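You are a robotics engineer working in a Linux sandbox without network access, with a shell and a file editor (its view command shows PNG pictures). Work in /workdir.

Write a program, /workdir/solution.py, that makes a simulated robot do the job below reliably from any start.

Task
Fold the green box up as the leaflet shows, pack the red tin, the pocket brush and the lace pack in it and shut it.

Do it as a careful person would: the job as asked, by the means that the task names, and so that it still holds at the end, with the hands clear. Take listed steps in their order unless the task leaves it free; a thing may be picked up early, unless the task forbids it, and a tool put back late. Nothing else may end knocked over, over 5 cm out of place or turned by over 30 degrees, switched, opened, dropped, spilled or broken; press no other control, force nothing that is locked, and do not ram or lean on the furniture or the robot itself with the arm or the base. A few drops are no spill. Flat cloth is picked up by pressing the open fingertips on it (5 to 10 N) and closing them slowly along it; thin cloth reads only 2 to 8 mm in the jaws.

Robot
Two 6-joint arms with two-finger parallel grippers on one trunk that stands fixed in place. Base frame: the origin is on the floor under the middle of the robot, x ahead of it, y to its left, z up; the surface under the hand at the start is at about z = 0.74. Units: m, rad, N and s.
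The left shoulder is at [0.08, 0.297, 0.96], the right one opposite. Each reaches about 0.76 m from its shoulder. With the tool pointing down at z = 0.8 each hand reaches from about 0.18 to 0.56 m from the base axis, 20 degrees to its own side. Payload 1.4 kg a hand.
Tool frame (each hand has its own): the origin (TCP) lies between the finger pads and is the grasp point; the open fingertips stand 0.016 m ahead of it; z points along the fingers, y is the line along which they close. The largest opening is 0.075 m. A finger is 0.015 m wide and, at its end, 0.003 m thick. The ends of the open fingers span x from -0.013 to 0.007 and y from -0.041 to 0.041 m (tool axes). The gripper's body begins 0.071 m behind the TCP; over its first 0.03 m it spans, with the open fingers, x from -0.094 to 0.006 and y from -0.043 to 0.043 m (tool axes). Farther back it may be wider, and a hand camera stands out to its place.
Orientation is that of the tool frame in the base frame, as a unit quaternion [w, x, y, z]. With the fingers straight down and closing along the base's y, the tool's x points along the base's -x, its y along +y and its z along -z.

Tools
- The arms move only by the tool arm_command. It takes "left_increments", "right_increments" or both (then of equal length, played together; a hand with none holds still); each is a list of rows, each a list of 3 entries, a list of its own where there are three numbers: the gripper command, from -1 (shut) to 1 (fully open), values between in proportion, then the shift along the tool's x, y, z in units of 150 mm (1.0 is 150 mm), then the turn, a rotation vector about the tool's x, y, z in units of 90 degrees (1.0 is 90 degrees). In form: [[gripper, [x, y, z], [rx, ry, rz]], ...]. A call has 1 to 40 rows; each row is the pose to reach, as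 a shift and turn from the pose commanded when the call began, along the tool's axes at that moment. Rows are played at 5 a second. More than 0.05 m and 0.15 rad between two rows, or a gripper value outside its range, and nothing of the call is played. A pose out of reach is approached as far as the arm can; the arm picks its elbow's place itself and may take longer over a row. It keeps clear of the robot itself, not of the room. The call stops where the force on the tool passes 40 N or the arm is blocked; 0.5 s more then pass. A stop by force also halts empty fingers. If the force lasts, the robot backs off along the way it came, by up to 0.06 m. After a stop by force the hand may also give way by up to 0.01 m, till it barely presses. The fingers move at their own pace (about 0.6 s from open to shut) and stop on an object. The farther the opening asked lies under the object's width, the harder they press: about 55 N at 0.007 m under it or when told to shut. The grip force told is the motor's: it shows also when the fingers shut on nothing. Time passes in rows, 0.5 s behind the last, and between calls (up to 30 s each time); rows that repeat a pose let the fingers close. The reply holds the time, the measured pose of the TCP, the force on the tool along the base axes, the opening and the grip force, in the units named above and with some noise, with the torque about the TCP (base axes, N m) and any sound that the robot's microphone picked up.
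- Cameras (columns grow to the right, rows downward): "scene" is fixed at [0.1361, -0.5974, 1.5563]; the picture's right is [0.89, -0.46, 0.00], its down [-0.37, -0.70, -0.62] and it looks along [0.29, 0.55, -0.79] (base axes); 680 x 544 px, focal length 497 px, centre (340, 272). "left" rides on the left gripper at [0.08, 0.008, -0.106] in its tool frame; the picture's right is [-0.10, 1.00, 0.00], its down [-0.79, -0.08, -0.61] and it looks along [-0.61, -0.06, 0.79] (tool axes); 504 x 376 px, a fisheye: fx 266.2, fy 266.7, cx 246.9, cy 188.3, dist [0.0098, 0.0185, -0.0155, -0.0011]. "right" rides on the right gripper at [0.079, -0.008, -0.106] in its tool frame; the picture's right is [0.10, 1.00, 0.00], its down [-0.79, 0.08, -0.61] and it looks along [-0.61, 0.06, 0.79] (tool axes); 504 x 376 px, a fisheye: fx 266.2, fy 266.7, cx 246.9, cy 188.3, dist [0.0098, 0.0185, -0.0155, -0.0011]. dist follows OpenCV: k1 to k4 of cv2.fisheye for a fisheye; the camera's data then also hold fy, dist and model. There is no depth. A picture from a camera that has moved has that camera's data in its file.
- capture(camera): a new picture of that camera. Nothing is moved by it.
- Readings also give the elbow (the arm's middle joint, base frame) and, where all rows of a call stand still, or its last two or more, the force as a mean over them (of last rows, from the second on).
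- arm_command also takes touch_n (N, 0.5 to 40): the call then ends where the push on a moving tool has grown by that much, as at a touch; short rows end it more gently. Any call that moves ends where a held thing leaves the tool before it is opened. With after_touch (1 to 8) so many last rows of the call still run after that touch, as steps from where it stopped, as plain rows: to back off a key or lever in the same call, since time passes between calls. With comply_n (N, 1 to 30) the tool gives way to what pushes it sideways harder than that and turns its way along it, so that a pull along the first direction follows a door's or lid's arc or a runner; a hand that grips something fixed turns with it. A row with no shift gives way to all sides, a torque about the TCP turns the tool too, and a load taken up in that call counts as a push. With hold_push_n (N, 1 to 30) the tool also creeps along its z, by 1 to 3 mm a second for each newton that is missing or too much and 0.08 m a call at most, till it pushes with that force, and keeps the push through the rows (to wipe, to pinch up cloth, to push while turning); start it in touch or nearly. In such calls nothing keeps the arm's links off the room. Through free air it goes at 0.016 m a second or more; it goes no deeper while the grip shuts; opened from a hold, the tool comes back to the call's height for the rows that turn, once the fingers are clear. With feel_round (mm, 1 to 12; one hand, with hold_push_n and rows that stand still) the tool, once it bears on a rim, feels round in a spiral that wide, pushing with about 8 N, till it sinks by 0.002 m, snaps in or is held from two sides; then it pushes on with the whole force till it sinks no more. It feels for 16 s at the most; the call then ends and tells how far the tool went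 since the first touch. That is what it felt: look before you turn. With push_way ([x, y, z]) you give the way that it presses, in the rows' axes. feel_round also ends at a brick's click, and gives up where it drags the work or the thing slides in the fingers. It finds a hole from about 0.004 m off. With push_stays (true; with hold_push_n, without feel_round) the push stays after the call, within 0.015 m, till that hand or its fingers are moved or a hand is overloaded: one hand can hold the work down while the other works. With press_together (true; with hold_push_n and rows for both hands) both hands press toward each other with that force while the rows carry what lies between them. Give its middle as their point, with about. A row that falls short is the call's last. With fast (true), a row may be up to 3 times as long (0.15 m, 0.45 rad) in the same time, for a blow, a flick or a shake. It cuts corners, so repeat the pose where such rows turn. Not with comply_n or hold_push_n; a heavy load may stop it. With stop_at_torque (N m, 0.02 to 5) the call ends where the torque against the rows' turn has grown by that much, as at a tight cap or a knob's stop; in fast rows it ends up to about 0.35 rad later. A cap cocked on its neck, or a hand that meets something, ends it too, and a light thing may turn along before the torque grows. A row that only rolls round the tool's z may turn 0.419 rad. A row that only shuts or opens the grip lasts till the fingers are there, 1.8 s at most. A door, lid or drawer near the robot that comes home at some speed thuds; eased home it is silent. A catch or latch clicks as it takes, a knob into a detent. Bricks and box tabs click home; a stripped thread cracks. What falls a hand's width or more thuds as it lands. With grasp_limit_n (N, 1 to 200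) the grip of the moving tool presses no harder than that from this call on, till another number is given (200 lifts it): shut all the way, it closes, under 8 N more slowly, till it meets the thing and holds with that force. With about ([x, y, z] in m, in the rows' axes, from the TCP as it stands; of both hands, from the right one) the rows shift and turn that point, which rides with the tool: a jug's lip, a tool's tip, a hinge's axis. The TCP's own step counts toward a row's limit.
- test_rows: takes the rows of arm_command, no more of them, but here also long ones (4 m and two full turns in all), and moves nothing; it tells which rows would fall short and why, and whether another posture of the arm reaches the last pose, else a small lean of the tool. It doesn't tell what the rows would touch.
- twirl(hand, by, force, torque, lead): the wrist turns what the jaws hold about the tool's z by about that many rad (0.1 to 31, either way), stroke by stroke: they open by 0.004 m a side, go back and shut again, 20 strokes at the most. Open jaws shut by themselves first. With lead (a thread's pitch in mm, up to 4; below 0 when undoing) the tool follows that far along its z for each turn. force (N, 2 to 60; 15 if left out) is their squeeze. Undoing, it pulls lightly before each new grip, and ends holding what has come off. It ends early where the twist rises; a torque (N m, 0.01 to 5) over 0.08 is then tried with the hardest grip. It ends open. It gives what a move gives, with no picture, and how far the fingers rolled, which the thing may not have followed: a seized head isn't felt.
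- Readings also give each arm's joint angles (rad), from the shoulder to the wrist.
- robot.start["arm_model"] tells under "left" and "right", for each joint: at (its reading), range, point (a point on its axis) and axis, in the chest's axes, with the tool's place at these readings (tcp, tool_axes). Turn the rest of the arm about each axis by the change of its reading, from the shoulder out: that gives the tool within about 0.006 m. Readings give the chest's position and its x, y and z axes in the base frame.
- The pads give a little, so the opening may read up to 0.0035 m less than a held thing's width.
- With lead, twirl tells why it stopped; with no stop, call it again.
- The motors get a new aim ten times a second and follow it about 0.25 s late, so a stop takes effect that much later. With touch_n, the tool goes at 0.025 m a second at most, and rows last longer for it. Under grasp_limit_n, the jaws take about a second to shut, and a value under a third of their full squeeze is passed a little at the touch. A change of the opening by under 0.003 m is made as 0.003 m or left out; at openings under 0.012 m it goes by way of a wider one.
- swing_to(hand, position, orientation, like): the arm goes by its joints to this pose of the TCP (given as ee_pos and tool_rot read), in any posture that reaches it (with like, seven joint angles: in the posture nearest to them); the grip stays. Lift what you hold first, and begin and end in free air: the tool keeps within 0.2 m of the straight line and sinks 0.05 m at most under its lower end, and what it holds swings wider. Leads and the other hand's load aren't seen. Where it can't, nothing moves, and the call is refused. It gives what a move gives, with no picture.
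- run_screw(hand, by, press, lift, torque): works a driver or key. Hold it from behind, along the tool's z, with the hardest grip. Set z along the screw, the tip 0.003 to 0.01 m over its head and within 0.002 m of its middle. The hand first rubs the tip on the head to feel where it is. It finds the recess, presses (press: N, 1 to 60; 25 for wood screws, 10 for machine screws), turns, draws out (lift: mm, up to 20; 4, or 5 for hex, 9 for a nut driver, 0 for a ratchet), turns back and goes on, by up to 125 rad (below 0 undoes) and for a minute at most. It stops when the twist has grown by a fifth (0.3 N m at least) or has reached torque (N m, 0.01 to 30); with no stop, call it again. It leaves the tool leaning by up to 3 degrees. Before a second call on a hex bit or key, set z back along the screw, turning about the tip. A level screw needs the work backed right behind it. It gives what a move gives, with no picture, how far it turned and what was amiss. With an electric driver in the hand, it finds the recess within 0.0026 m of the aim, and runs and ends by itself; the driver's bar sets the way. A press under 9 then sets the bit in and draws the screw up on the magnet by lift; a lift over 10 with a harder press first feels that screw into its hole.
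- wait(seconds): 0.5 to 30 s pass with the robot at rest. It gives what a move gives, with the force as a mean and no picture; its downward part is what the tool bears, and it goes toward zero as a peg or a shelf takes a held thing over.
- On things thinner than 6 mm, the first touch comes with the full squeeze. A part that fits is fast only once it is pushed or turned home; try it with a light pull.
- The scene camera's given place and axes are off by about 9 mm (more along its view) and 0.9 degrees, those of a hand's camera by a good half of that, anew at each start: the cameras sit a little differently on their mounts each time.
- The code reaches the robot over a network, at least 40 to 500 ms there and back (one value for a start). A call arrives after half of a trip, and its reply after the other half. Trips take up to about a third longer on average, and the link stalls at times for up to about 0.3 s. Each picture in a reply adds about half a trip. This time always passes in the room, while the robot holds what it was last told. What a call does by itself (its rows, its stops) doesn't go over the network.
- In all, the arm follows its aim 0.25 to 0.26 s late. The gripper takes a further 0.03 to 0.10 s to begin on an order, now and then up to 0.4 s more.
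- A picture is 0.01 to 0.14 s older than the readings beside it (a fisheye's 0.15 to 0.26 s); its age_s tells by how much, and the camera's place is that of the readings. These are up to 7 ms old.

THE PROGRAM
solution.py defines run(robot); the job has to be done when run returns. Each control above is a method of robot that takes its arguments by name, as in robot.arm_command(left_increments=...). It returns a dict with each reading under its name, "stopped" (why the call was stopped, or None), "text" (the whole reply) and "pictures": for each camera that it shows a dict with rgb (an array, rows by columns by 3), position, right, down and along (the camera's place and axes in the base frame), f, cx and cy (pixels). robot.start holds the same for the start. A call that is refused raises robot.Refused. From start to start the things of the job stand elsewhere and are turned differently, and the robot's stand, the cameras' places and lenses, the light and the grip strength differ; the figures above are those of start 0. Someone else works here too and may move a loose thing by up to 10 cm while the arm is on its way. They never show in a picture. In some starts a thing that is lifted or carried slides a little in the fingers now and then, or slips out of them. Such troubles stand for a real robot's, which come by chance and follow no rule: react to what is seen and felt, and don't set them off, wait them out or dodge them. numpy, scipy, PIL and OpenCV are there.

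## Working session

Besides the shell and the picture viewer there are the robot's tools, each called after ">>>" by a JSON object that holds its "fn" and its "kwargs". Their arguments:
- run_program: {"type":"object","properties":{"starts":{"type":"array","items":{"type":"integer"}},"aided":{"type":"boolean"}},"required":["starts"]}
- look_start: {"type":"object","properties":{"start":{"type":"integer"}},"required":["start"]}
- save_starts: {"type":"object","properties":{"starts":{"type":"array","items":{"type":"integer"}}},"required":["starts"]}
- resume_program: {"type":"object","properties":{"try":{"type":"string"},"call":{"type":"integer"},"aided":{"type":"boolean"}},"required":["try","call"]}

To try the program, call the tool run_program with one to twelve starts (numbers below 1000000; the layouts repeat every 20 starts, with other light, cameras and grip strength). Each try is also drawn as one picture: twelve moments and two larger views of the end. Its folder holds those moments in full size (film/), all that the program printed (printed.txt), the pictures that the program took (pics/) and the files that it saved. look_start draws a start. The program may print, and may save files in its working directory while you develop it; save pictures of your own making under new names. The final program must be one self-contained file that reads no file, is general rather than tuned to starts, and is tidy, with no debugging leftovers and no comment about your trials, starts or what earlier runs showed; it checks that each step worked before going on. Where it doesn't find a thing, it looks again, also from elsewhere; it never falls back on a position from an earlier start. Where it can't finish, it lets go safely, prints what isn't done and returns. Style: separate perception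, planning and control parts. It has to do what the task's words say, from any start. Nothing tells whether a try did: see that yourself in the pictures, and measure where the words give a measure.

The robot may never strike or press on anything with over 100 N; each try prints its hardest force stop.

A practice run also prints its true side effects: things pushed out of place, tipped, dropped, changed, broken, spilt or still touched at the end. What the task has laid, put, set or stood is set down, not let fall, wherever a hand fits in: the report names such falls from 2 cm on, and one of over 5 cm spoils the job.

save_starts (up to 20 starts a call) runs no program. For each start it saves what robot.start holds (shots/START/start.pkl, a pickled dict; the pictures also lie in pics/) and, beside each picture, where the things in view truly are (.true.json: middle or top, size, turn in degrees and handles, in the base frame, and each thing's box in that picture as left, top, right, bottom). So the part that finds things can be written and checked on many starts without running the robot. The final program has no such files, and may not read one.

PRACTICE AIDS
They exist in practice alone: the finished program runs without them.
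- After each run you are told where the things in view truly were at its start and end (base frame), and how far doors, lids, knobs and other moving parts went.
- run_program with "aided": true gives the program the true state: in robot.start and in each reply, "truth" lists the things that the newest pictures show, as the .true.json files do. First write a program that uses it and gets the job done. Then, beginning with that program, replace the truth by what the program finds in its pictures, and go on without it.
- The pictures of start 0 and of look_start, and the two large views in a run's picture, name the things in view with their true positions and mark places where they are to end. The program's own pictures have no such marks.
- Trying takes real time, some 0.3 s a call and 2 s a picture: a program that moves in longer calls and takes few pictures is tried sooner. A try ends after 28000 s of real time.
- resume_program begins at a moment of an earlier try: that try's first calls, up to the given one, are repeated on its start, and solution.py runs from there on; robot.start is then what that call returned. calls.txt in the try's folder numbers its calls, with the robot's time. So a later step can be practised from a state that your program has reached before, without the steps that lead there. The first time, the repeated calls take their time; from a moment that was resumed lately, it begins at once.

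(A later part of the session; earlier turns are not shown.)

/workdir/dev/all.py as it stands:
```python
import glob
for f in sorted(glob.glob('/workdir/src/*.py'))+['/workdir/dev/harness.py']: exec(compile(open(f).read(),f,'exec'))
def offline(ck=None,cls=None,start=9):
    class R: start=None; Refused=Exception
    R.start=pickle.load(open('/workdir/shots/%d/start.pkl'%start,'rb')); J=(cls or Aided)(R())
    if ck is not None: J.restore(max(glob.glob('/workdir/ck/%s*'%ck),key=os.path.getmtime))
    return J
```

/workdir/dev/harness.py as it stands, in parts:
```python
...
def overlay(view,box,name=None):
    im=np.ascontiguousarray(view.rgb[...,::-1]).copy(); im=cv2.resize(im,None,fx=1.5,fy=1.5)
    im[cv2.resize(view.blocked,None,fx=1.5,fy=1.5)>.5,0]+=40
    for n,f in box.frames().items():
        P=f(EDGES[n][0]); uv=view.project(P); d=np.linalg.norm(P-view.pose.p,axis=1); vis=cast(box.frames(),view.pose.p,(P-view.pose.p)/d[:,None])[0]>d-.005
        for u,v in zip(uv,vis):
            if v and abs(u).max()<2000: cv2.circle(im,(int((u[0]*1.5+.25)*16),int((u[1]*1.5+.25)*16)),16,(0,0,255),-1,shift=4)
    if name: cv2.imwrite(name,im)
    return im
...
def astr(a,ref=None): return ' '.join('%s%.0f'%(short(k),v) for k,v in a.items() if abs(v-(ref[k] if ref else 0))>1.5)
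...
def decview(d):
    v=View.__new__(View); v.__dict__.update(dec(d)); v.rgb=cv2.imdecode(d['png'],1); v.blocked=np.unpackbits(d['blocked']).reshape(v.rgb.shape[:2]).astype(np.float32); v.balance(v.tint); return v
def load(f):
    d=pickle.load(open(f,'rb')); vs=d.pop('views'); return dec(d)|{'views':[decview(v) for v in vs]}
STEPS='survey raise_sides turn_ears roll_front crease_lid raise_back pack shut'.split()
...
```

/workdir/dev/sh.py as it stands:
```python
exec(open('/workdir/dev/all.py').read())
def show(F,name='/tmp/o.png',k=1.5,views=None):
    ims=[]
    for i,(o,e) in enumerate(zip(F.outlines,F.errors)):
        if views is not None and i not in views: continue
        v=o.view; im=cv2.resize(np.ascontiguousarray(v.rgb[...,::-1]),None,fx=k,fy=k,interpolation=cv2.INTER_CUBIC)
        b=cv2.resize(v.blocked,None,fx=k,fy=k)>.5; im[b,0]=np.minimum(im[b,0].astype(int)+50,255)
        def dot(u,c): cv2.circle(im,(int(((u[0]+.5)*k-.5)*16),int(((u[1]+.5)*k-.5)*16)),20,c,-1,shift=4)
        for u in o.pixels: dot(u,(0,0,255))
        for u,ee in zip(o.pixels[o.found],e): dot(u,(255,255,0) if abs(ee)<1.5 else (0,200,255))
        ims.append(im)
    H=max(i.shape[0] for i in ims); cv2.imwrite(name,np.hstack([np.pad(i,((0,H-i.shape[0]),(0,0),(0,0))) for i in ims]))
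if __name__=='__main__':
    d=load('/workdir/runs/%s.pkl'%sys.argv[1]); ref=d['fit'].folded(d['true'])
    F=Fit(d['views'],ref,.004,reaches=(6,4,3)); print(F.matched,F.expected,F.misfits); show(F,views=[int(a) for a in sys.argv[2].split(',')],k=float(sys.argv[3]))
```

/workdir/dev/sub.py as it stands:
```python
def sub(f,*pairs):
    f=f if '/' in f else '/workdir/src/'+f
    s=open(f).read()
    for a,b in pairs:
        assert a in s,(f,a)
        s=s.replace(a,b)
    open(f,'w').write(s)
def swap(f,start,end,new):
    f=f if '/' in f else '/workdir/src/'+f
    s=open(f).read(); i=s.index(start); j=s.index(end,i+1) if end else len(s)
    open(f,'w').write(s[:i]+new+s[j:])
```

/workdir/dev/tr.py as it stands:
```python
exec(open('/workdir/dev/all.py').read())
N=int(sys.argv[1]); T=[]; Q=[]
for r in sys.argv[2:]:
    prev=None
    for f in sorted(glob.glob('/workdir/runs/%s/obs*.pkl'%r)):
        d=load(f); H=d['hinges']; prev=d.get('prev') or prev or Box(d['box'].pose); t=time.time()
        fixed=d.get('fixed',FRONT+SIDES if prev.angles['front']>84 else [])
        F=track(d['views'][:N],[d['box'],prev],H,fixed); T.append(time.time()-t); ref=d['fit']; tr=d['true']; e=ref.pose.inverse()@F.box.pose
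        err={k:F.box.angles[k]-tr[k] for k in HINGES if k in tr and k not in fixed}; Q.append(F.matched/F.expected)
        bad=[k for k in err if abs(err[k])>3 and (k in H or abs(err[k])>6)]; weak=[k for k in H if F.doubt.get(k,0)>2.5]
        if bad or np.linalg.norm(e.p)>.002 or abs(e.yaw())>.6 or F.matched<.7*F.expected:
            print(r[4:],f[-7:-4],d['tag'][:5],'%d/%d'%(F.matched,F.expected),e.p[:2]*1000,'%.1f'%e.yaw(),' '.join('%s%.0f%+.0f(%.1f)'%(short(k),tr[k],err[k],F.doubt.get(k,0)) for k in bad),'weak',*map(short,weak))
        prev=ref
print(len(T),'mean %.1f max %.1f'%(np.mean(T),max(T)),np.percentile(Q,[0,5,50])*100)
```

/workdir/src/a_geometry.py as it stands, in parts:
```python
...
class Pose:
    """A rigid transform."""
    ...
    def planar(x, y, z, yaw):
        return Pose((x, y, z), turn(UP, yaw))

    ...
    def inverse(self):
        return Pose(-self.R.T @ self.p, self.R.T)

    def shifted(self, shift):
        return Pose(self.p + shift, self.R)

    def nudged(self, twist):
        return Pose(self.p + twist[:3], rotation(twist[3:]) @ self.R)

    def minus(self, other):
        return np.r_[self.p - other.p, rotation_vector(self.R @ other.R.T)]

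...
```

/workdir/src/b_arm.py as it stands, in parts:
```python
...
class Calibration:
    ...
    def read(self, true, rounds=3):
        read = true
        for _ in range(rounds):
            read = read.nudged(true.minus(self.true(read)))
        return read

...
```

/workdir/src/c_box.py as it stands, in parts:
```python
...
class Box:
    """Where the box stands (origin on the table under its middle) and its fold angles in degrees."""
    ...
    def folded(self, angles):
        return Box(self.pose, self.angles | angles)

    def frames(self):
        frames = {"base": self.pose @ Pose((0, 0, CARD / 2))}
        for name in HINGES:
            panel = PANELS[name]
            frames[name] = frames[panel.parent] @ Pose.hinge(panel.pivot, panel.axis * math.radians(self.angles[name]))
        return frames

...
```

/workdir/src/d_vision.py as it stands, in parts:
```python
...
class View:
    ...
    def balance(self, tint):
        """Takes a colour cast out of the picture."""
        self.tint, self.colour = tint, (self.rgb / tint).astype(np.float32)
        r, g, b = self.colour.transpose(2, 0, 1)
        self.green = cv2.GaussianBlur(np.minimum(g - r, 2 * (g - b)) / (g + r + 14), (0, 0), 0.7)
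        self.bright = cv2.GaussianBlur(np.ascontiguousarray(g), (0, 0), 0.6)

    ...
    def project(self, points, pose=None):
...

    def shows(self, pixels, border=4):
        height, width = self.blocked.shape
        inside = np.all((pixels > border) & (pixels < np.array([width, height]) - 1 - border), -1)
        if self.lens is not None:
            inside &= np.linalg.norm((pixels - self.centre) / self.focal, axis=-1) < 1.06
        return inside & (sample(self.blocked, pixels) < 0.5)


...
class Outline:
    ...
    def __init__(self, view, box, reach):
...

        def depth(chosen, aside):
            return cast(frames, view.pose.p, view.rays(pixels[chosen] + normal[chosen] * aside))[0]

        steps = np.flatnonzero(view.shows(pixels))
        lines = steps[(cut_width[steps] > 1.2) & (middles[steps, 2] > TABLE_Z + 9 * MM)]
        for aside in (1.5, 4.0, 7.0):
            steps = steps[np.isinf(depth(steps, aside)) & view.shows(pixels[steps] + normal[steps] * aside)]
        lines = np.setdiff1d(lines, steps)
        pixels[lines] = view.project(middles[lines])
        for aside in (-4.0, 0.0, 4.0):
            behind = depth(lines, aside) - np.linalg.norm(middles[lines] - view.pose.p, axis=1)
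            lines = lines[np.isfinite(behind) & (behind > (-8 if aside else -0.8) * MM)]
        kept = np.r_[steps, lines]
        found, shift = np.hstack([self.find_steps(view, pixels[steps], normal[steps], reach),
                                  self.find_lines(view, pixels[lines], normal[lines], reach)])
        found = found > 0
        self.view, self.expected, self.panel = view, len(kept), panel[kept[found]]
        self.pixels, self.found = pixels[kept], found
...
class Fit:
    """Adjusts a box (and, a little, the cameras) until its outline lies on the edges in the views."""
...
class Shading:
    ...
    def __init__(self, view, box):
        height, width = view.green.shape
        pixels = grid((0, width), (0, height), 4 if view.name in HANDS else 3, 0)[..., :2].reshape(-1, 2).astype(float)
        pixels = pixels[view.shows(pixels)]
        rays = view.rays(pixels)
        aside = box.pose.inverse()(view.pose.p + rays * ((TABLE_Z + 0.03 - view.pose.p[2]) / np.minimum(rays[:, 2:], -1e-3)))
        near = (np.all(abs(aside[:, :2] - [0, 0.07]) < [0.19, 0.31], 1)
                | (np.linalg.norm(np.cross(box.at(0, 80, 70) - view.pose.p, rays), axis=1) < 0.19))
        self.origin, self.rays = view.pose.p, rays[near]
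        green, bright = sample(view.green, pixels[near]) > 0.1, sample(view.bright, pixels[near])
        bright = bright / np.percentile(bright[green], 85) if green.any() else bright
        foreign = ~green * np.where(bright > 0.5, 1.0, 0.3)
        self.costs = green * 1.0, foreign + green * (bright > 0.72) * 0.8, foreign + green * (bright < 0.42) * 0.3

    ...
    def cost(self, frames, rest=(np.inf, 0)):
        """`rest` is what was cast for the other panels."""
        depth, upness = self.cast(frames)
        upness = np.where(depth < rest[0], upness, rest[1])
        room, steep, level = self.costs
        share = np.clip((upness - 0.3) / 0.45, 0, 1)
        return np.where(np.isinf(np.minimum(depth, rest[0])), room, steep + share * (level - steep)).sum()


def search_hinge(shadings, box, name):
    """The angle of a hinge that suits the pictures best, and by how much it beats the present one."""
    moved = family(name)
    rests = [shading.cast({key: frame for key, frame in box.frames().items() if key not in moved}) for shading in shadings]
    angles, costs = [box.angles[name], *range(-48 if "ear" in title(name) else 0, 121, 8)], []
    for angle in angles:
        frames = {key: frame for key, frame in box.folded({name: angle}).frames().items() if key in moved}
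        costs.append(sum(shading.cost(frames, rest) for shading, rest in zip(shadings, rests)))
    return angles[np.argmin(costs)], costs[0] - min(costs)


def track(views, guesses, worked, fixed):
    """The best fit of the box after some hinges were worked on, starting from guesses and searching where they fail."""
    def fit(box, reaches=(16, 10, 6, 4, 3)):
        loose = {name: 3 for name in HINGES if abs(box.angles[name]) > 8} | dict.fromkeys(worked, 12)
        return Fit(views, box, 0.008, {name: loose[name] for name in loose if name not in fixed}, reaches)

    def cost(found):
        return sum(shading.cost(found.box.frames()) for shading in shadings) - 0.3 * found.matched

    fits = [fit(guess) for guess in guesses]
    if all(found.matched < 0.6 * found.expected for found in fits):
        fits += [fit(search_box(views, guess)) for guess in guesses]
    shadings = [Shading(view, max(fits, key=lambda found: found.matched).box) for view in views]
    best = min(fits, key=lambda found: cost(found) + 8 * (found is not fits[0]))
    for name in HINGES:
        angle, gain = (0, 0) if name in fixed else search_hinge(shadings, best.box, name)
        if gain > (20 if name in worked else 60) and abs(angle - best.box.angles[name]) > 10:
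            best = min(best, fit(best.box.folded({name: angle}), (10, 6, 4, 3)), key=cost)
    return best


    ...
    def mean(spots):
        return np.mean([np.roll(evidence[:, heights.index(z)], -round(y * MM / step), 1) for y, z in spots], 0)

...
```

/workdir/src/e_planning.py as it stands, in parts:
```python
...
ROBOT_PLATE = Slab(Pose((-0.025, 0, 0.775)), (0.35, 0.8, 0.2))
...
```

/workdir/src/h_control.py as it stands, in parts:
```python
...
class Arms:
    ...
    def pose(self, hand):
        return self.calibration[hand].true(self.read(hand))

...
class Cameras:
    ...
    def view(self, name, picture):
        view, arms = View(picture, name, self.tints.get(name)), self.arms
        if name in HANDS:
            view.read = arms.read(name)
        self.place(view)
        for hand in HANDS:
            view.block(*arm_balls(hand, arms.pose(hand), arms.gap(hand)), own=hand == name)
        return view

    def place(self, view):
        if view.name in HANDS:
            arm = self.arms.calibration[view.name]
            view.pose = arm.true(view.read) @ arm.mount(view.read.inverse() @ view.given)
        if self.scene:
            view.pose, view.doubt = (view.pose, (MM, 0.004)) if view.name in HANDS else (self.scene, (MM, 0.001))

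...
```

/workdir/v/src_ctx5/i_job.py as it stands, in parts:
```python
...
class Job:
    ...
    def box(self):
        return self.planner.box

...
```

View /tmp/o.png

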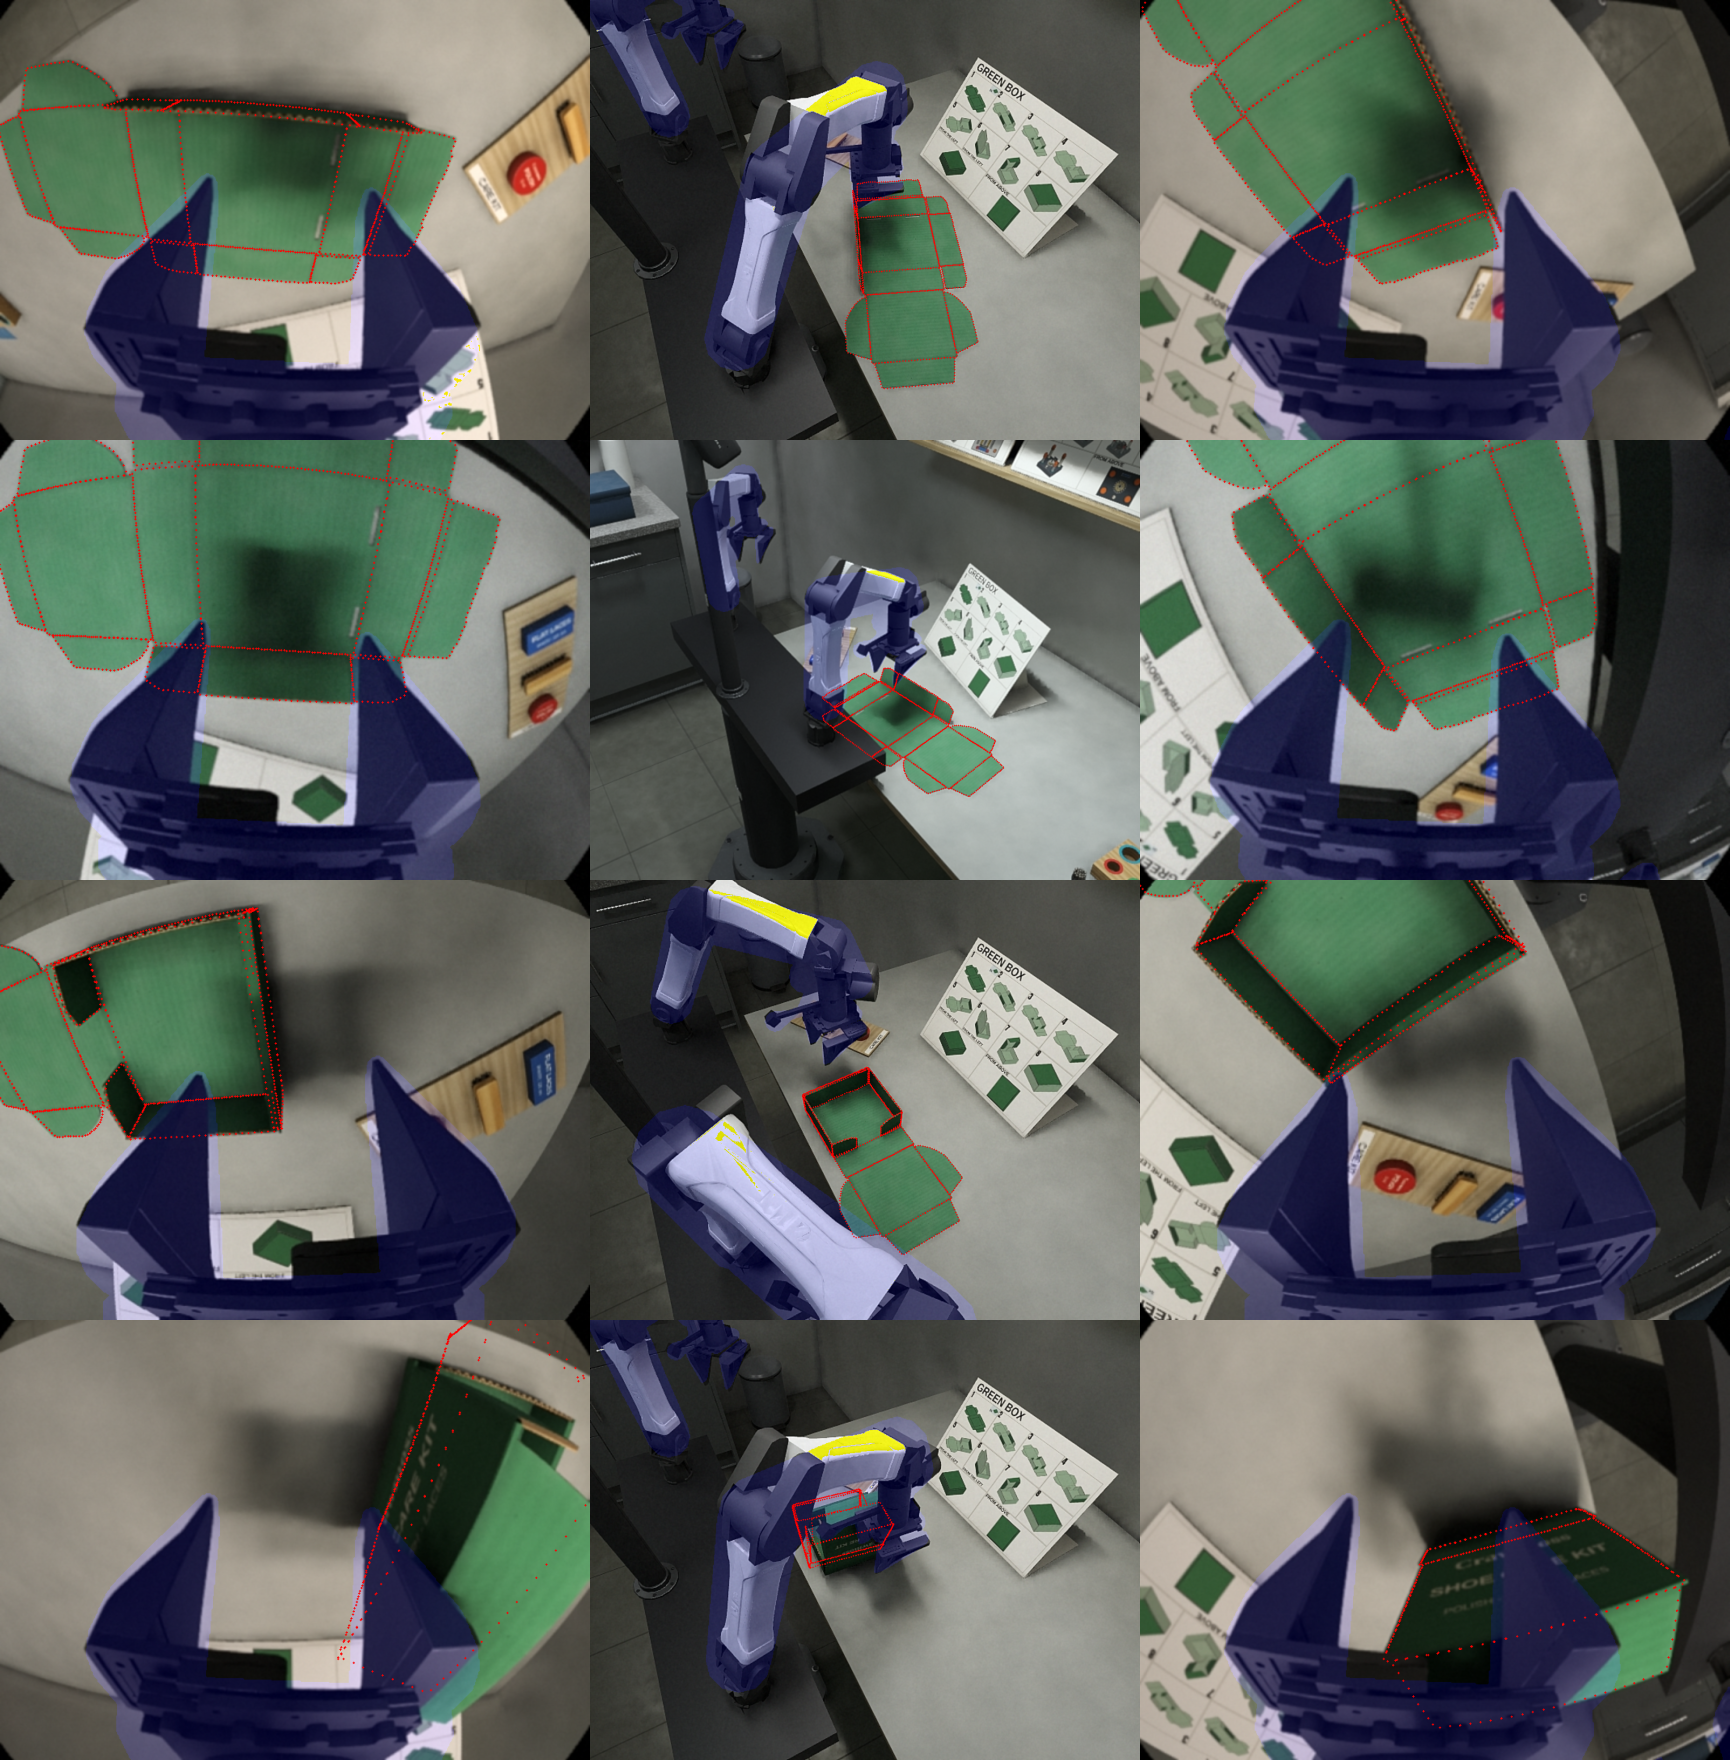

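```bash
cd /workdir && python3 - <<'E'
import sys; sys.path.insert(0,'/workdir/dev')
from sub import *
sub('d_vision.py',
("foreign + green * (bright > 0.72) * 0.8, foreign + green * (bright < 0.42) * 0.3","foreign + green * (bright > 0.75) * 0.7, foreign"),
("np.where(bright > 0.5, 1.0, 0.3)","np.clip(bright, 0.1, 1)"),
("share = np.clip((upness - 0.3) / 0.45, 0, 1)","share = np.clip((upness - 0.1) / 0.2, 0, 1)"),
("else 0, 121, 8)]","else 0, 101, 8)]"),
("- 0.3 * found.matched","- found.matched"),
("best = min(fits, key=lambda found: cost(found) + 8 * (found is not fits[0]))","best = better(*fits)"),
("best = min(best, fit(best.box.folded({name: angle}), (10, 6, 4, 3)), key=cost)","best = better(best, fit(best.box.folded({name: angle}), (10, 6, 4, 3)))"),
("""    def cost(found):
        return sum(shading.cost(found.box.frames()) for shading in shadings) - found.matched
""","""    def better(first, *others):
        return min(first, *others, key=lambda found: sum(shading.cost(found.box.frames()) for shading in shadings)
                   - found.matched - 15 * (found is first))
"""),
("    def shows(self","""    def block_slab(self, slab):
        corners = slab.pose(np.array(list(itertools.product((-1, 1), (-1, 1), (0.5, 1)))) * slab.half)
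        cv2.fillConvexPoly(self.blocked, cv2.convexHull(np.clip(self.project(corners), -1e4, 1e4).astype(np.int32)), 1.0)

    def shows(self"""))
sub('h_control.py',("""        self.place(view)
        for hand""","""        self.place(view)
        if name == "scene":
            view.block_slab(ROBOT_PLATE)
        for hand"""))
sub('/workdir/dev/harness.py',("v.balance(v.tint); return v","v.balance(v.tint)\n    if v.name=='scene': v.block_slab(ROBOT_PLATE)\n    return v"),("im[cv2.resize(view.blocked,None,fx=1.5,fy=1.5)>.5,0]+=40","im[cv2.resize(view.blocked,None,fx=1.5,fy=1.5)>.5,0]|=64"))
E
rm runs/046_start0/obs079.pkl
cat > dev/trall.sh <<'E'
cd /workdir; (python3 dev/tr.py $1 046_start0 046_start14 > /tmp/a.txt 2>&1 &  python3 dev/tr.py $1 049_start1 049_start6 049_start10 049_start11 > /tmp/b.txt 2>&1; wait); cat /tmp/a.txt /tmp/b.txt
E
sh dev/trall.sh 3; echo; sh dev/trall.sh 2
```

```text
start0 027 ear r 735/781 [0.4 0. ] 0.1 be+85-21(11.9) weak be+
start0 045 roll  586/707 [0.1 0.4] 0.1 ri79-18(6.6) in101-69(7.6) fe+90-4(0.7) fe-90-4(1.1) weak in ri
start0 075 drag  549/814 [ 1.8 -0.7] 0.2  weak
start14 009 swing 518/657 [ 0.1 -0.2] -0.0 fe+0+3(3.4) weak fe+
50 mean 0.6 max 5.3 [67.4 74.5 91.3]
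start1 007 drag  524/552 [2.9 0.5] 0.1  weak
start1 025 drag  554/723 [0.5 0.3] 0.1 s+89+4(2.1) weak
start1 031 drag  557/711 [0.2 0.3] 0.0 s+89+3(2.1) weak
start1 039 pry r 522/684 [3.1 1.1] -0.0  weak
start1 043 pry r 498/664 [3.1 1.1] -0.0  weak
start1 049 roll  493/658 [ 0.1 -0.2] 0.2 ri75+20(8.0) in104-13(8.0) weak in ri fe+ fe-
start1 051 seat  362/568 [-1.2 -0.1] 0.1  weak
start1 063 press 633/730 [0.3 1.2] 0.1 w+66+3(3.1) weak w+
start1 071 swing 648/768 [0.2 1. ] 0.1 w+70+8(8.2) weak w+
start1 073 press 589/767 [0.4 1.7] 0.0 w+40+3(1.6) weak
start6 011 swing 483/505 [ 0.6 -0.3] 0.3 s-82-6(0.7) weak
start11 023 press 535/581 [2.  0.4] 0.2  weak
start11 025 swing 528/565 [2.6 0.7] 0.4  weak fe+
start11 027 press 520/557 [2.9 0.6] 0.4  weak
start11 031 swing 535/569 [2.6 0.7] 0.4  weak fe+
67 mean 0.7 max 5.0 [63.7 74.  90. ]

start0 027 ear r 532/558 [0.5 0. ] 0.1 be+85-21(11.9) weak be+
start0 045 roll  510/637 [0.8 0.4] 0.2 ri79-23(5.2) in101-72(6.6) fe+90-4(0.7) fe-90-4(1.3) weak in ri
start0 051 pry r 358/513 [ 0.5 -0.4] 0.1  weak
start0 053 swing 357/537 [0.6 0.3] 0.1  weak
start0 075 drag  474/680 [ 1.9 -0.8] 0.2  weak
50 mean 0.4 max 3.3 [66.5 70.1 92.8]
start1 007 drag  429/444 [3.5 1.3] 0.1  weak
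start1 025 drag  438/555 [1.  0.3] 0.0 s+89+4(2.9) weak s+
start1 031 drag  448/567 [0.7 0.4] -0.0 s+89+3(2.8) weak s+
start1 039 pry r 423/581 [2.8 1.2] -0.0  weak
start1 041 pry r 361/574 [-0.2  0.4] 0.0 s-89-9(2.0) weak
start1 043 pry r 415/578 [2.8 1.2] 0.0  weak
start1 049 roll  388/463 [ 0.7 -0.3] 0.2 ri75+14(11.5) in104-14(12.0) weak in ri fe+ fe-
start1 051 seat  328/493 [-1.2  0.3] 0.1  weak
start1 071 swing 494/586 [-0.  1.] 0.1 w+70+7(9.3) weak w+
start1 073 press 420/569 [0.5 2. ] -0.1 w+40+4(2.3) weak
start6 011 swing 369/396 [ 1.4 -0.2] 0.3 s-82-7(0.7) weak
start6 013 press 337/397 [ 1.1 -0.7] 0.3 s-92-16(1.5) fe--26+29(0.8) be--26+26(2.8) weak be-
start11 011 drag  391/399 [1.9 1. ] 0.1  weak
start11 013 drag  384/393 [1.9 0.9] 0.1  weak
start11 015 drag  372/387 [2.  1.1] 0.1  weak
start11 023 press 407/450 [2.1 1.2] 0.2  weak
start11 025 swing 417/450 [2.8 1.5] 0.4  weak fe+
start11 027 press 404/440 [3.  1.2] 0.4  weak
start11 031 swing 423/455 [2.6 1.4] 0.4  weak fe+
start11 037 swing 370/510 [0.2 0.6] 0.0 fe+0+3(1.0) weak
67 mean 0.4 max 3.4 [62.9 71.9 92.7]
```

```bash
cd /workdir && cat > dev/sh3.py <<'E'
__name__='x'; exec(open('/workdir/dev/sh.py').read())
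rows=[]
for a in sys.argv[1:]:
    d=load('/workdir/runs/%s.pkl'%a); fixed=d.get('fixed',[])
    F=track(d['views'],d.get('guesses') or [d['box']],d['hinges'],fixed); tb=d['truth']['green box']; T=Pose.planar(*tb['centre'][:2],.74,tb['yaw']).nudged(d['off'])
    print(a,tb['tilt'],tb['centre'][2],(T.inverse()@F.box.pose).p*1000,'fit',astr(F.box.angles),'true',astr(d['true']),[v.pose.minus(w.pose)*[1e3,1e3,1e3,57,57,57] for v,w in zip(F.views,d['views'])][0])
    show(F,k=1.2,views=[0,1,2]); rows.append(cv2.imread('/tmp/o.png')[:520])
W=max(r.shape[1] for r in rows); cv2.imwrite('/tmp/o.png',np.vstack([np.pad(r,((0,0),(0,W-r.shape[1]),(0,0))) for r in rows]))
E
python3 dev/sh3.py 049_start6/obs011 049_start11/obs025 049_start1/obs039
```

```text
Traceback (most recent call last):
  File "/workdir/dev/sh3.py", line 5, in <module>
    F=track(d['views'],d.get('guesses') or [d['box']],d['hinges'],fixed); tb=d['truth']['green box']; T=Pose.planar(*tb['centre'][:2],.74,tb['yaw']).nudged(d['off'])
  File "/workdir/src/d_vision.py", line 312, in track
    best = better(*fits)
  File "/workdir/src/d_vision.py", line 305, in better
    return min(first, *others, key=lambda found: sum(shading.cost(found.box.frames()) for shading in shadings)
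TypeError: 'Fit' object is not iterable
```

View /tmp/o.png

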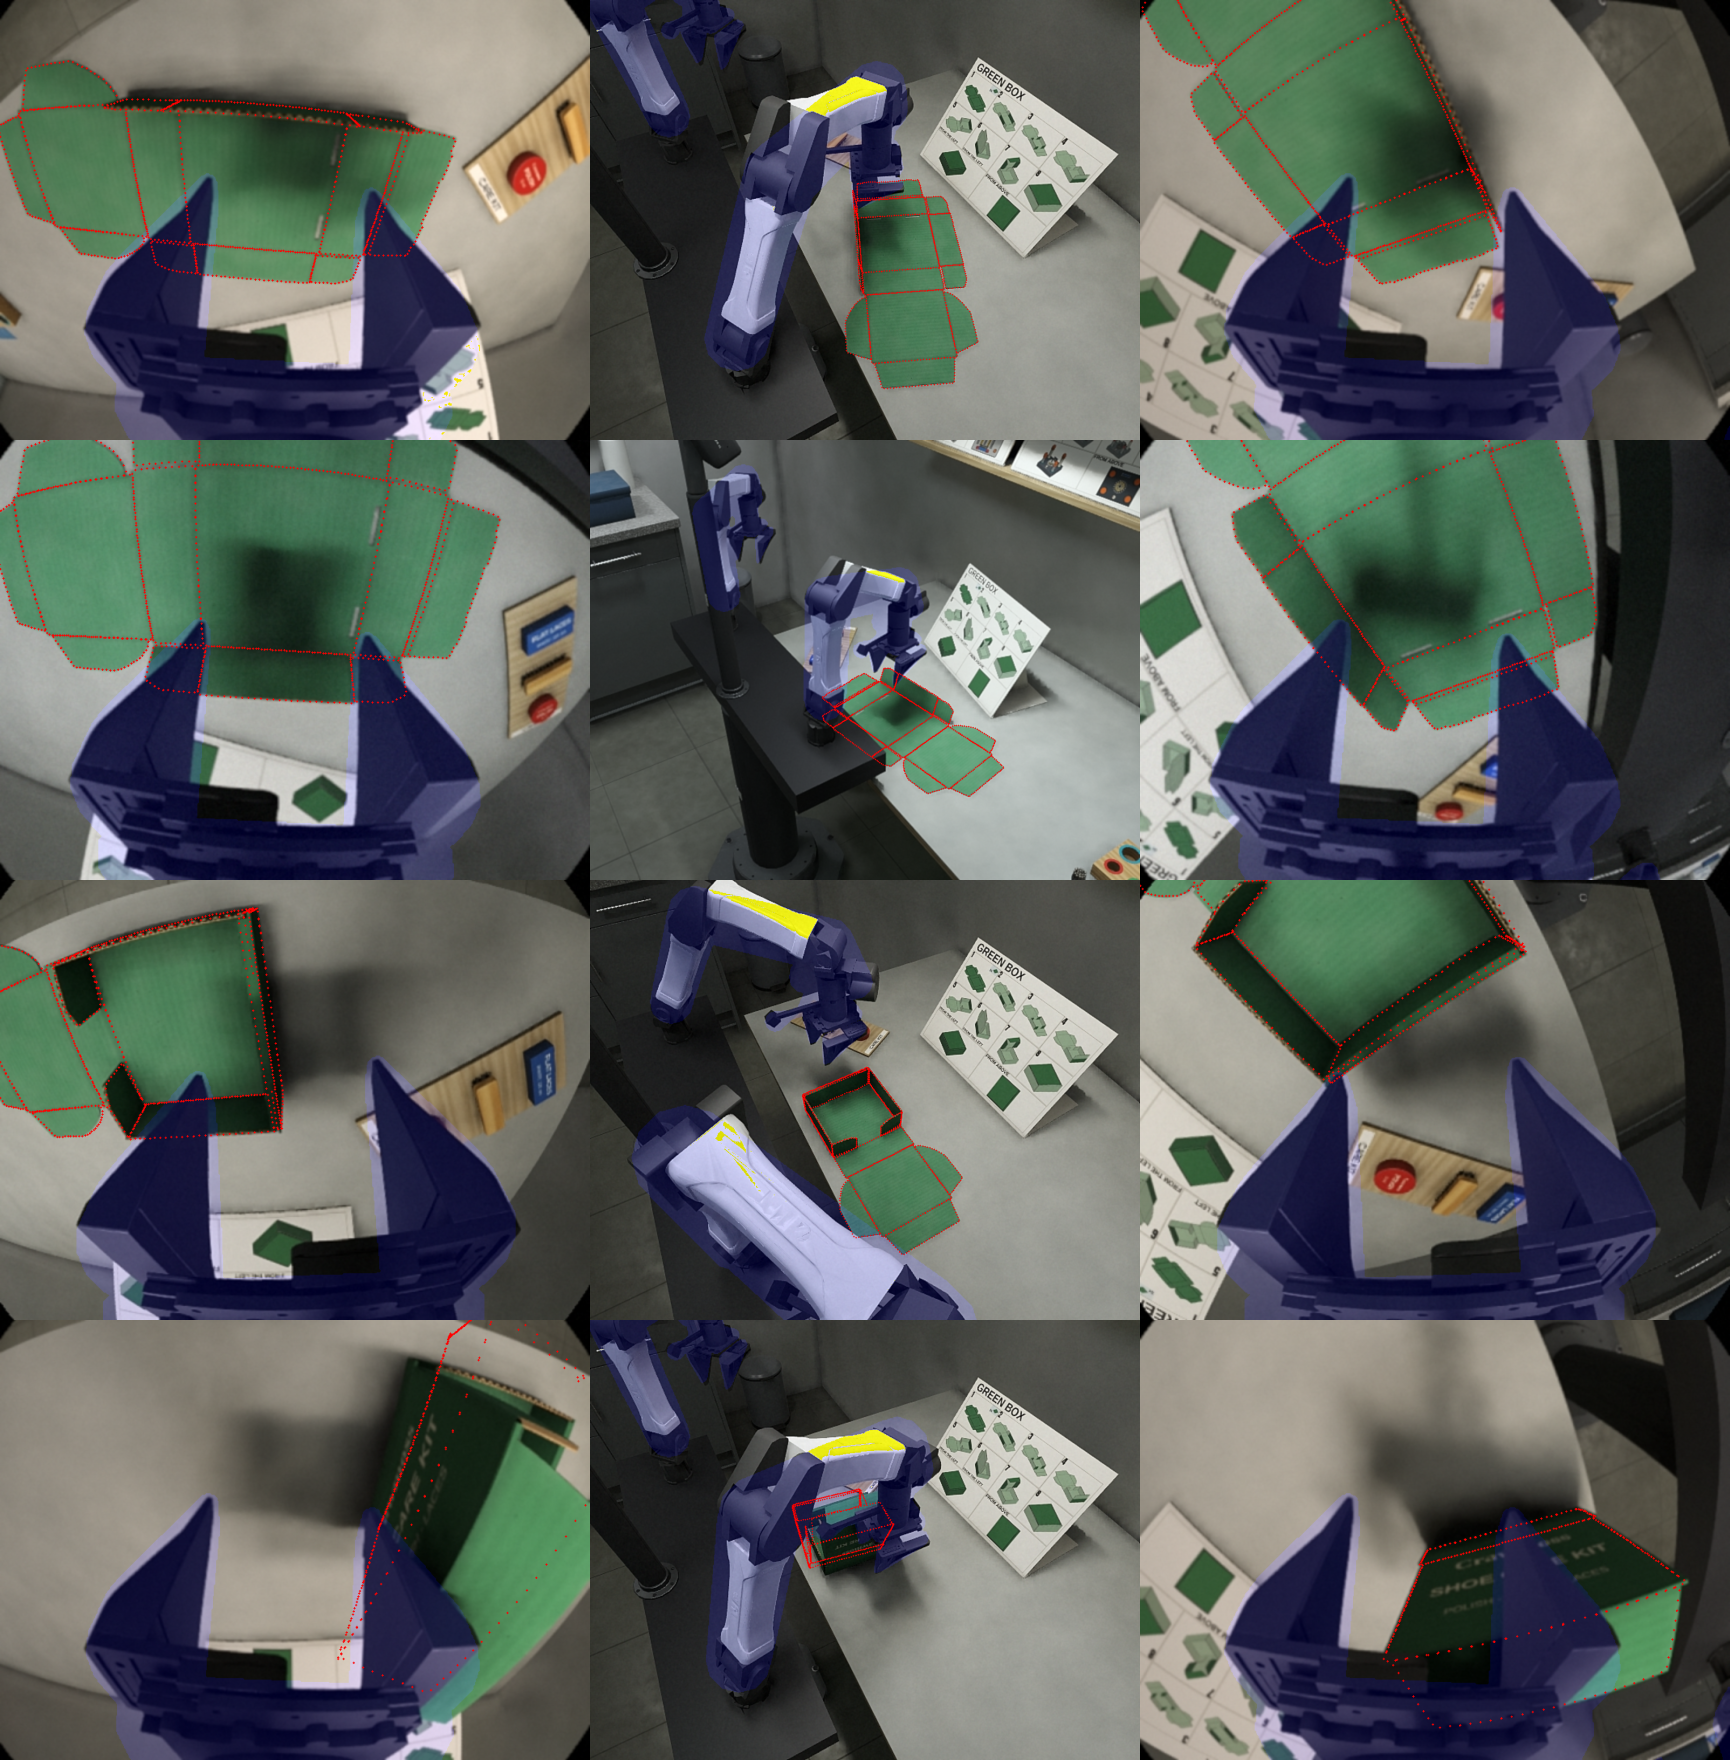

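```bash
cd /workdir && python3 - <<'E'
import sys; sys.path.insert(0,'/workdir/dev')
from sub import *
sub('d_vision.py',("""    def better(first, *others):
        return min(first, *others, key=""","""    def better(*rivals):
        return min(rivals, key="""),("(found is first))","(found is rivals[0]))"))
E
python3 dev/sh3.py 049_start6/obs011 049_start11/obs025 049_start1/obs039 && python3 -c "
import cv2; im=cv2.imread('/tmp/o.png'); cv2.imwrite('/tmp/o.png',cv2.resize(im,None,fx=.8,fy=.8,interpolation=cv2.INTER_AREA))"
```

```text
049_start6/obs011 0 0.742 [-0.5  2.3  0. ] fit s+81 s-75 true s+81 s-82 [-0.3 -0.4 -1.2 -0.3  0.4  0.1]
049_start11/obs025 0 0.742 [-1.5  0.3  0. ] fit s+71 s-95 fe--41 be--40 true s+70 s-95 fe--40 be--40 [ 0.1 -0.2 -0.2 -0.2 -0.1 -0.1]
049_start1/obs039 0 0.742 [ 2.5 -1.1 -0. ] fit s+89 fe+85 be+85 s-78 fe-85 be-85 true s+88 fe+85 be+84 s-78 fe-85 be-84 [ 0.3  0.1  0.3 -0.2 -0.   0.2]
```

View /tmp/o.png

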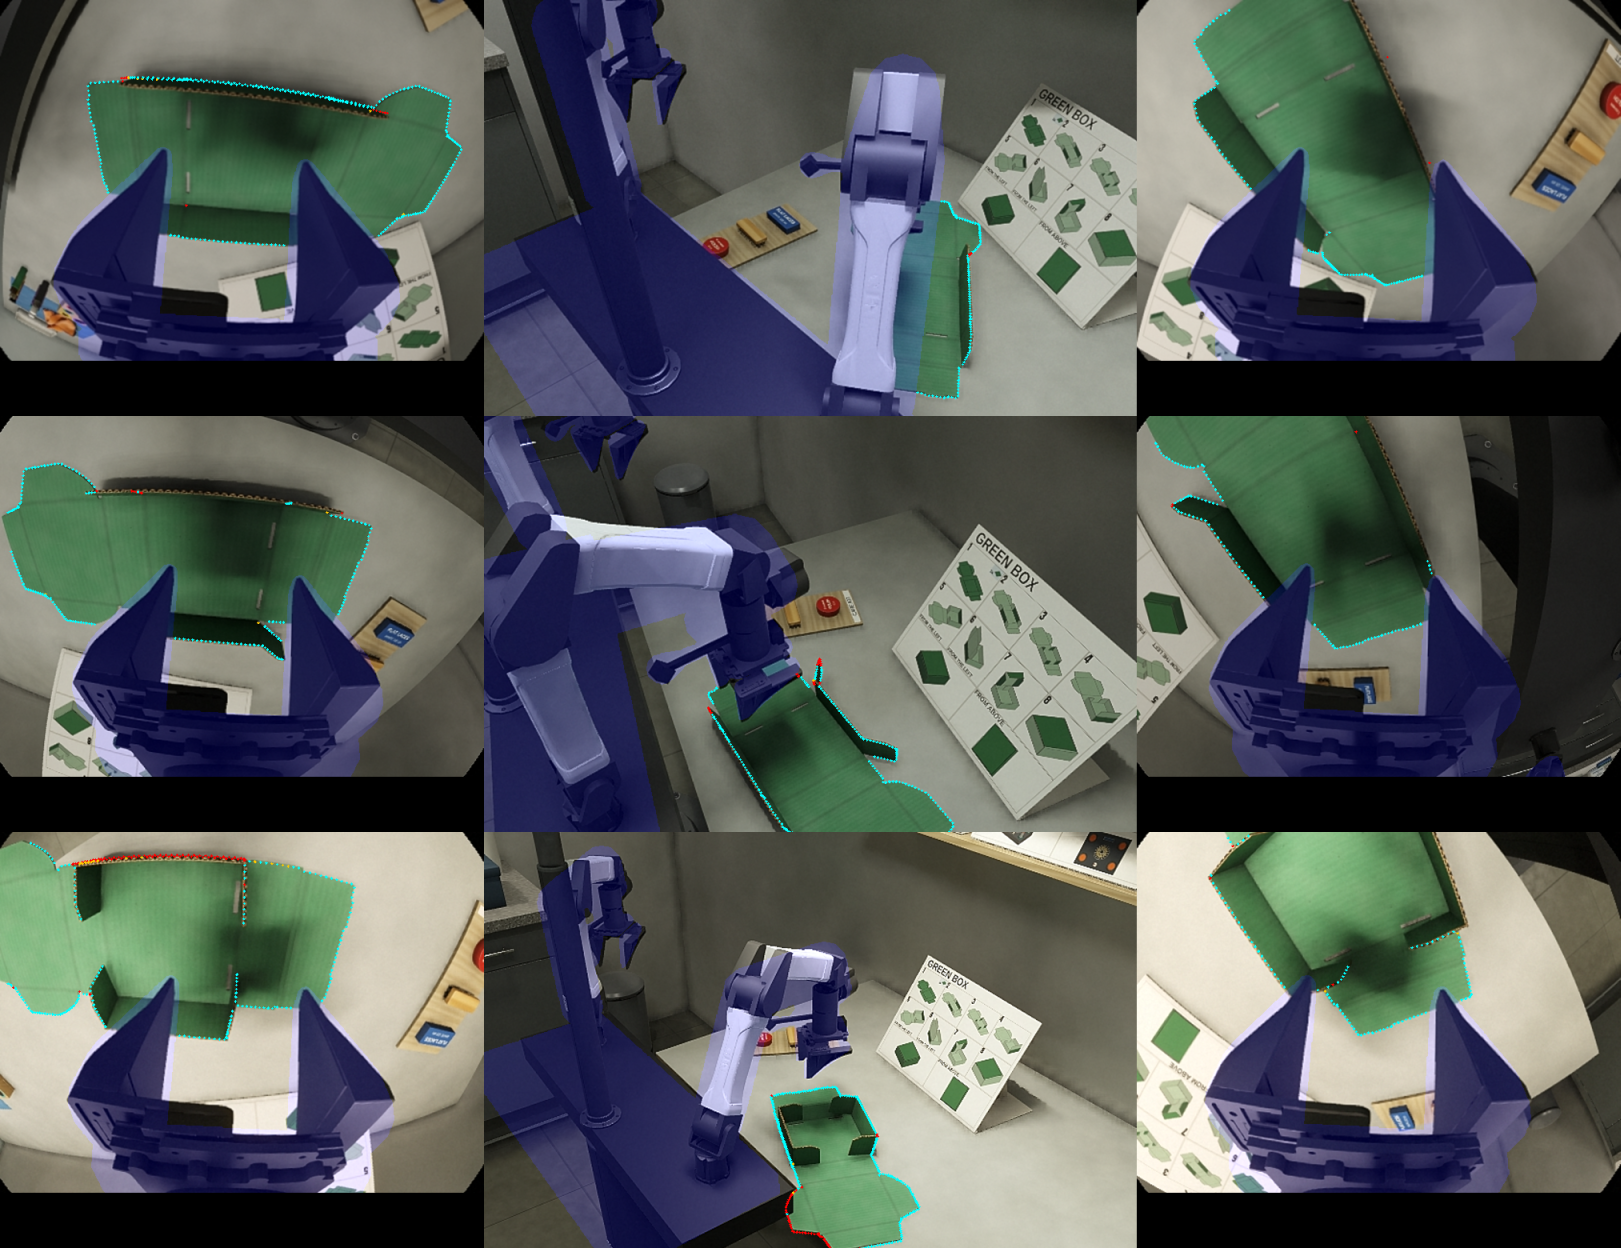

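```bash
cd /workdir && python3 - <<'E'
import sys; sys.path.insert(0,'/workdir/dev')
from sub import *
sub('d_vision.py',("""        lines = np.setdiff1d(lines, steps)
""","""        lines = np.setdiff1d(lines, steps)
        steps = steps[abs(depth(steps, -4.0) - np.linalg.norm(rims[steps] - view.pose.p, axis=1)) < 0.025]
"""))
E
cat > dev/ap.py <<'E'
exec(open('/workdir/dev/all.py').read())
rng=np.random.default_rng(0); R=[]
for r in sys.argv[1:]:
    for f in sorted(glob.glob('/workdir/runs/%s/app*.pkl'%r)):
        d=load(f); b=d['box']; row=[]
        for s in (0,.01,.02,.05):
            a=rng.uniform(0,6.3); bb=Box(b.pose.shifted(np.array([math.cos(a),math.sin(a),0])*s),b.angles)
            F=Fit(d['views'],bb,.004); row+=[np.linalg.norm(F.box.pose.minus(bb.pose)*[1,1,1,0,0,.12])*1000,F.matched,F.expected]
        R.append(row)
        if row[0]>3.5 or row[1]<.55*row[2] or row[1]<30: print(r[4:],f[-7:-4],d['tag'][:6],np.array(row))
R=np.array(R); print(len(R),np.percentile(R[:,0],[50,90,99]))
for k in range(4): print(k,np.mean((R[:,3*k]>6)|(R[:,3*k+1]<.45*R[:,3*k+2]-5)))
E
python3 dev/ap.py 046_start0 046_start14 049_start1 049_start6 049_start10 049_start11; sh dev/trall.sh 3
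```

```text
start0 034 drag r [ 2.  51.  97.   4.9 30.  96.   3.4 15.  93.   1.7  4.  57. ]
start0 048 drag r [  2.   52.  102.    9.4  51.   95.    1.8  21.   94.    0.7   2.  113. ]
start1 028 ear r  [  3.7 168.  185.    9.6 169.  187.    4.3  38.  147.    0.7  11.  141. ]
start1 032 pry r  [  4.3  56.   71.    4.6  58.   74.    6.   35.   71.    1.1   1.  117. ]
start1 036 pry r  [  3.6  66.   75.    4.   32.   78.    0.    0.  111.    0.2   1.  127. ]
start1 040 pry r  [ 4.7 69.  72.   7.1 25.  77.   3.3 11.  93.   0.   0.  78. ]
start1 044 pry r  [  5.3  60.   64.    2.5   3.   62.    1.9   7.   58.    0.    0.  114. ]
start1 050 seat r [ 0.4 29.  33.   5.9 31.  32.   0.   0.  32.   0.1  0.  32. ]
start1 052 drag r [  4.   48.   98.    5.6  30.  118.    6.6  29.   82.    1.4   1.   66. ]
start1 058 pry r  [  4.3 120.  134.    1.2  65.  143.    3.   47.  147.    0.5   2.   88. ]
start1 060 swing  [  4.1 120.  134.    9.9 121.  134.    1.6  13.  133.    0.2   1.  124. ]
start1 062 press  [  4.1 245.  267.   11.8 237.  268.    5.8 136.  263.    0.    0.  277. ]
start1 068 press  [  3.6 108.  150.    7.7 106.  148.    3.3  50.  123.    0.    0.  154. ]
start1 070 swing  [  4.8  89.  116.    6.3  88.  116.   10.6  89.  129.    3.2  11.  120. ]
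start11 002 pry r  [  3.8 102.  107.   10.4 100.  106.    2.5  12.  112.    0.4   3.  103. ]
start11 004 swing  [ 4.3 78.  90.   7.2 32.  87.   1.9 49.  91.   1.1  2.  64. ]
start11 006 swing  [ 4.3 53.  54.   6.  26.  54.   1.2  3.  49.   0.4  1.  61. ]
start11 010 drag r [  3.6  97.  161.    7.2  84.  145.    3.2   3.  100.    0.1   1.   80. ]
start11 030 swing  [ 3.8 53.  56.   6.3 54.  58.   5.3 23.  56.   0.3  1.  52. ]
118 [1.9 3.7 4.8]
0 0.0
1 0.8050847457627118
2 0.8898305084745762
3 0.9915254237288136
start0 027 ear r 685/722 [0.5 0.1] 0.1 be+85-21(11.9) weak be+
start0 045 roll  388/487 [-1.5  0.4] -0.2 ri79+19(11.1) in101-84(12.0) fe+90-4(0.8) weak in ri fe-
start0 059 swing 552/736 [0.3 0.1] 0.0 w+82+10(5.4) weak w+
50 mean 0.6 max 5.2 [72.1 76.  90.4]
start1 007 drag  517/541 [3.  0.5] 0.1  weak
start1 025 drag  537/663 [0.5 0.3] 0.1 s+89+4(2.2) weak
start1 031 drag  557/675 [0.3 0.3] 0.0 s+89+3(2.1) weak
start1 039 pry r 449/604 [3.  1.1] -0.1  weak
start1 043 pry r 407/556 [3. 1.] -0.1  weak
start1 049 roll  454/564 [-0.   0.2] 0.2 ri75+20(10.8) in104-14(12.0) weak in ri fe+ fe-
start1 051 seat  321/513 [-1.3 -0.1] 0.1  weak
start1 063 press 588/671 [0.3 1.2] 0.1 w+66+3(3.1) weak w+
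start1 071 swing 602/724 [0.2 0.9] 0.1 w+70+8(7.8) weak w+
start11 025 swing 434/438 [2.5 0.7] 0.4  weak fe+
start11 027 press 439/446 [2.7 0.7] 0.4  weak fe+
start11 031 swing 438/442 [2.5 0.6] 0.4  weak fe+
67 mean 0.7 max 5.2 [62.6 74.5 94.3]
```

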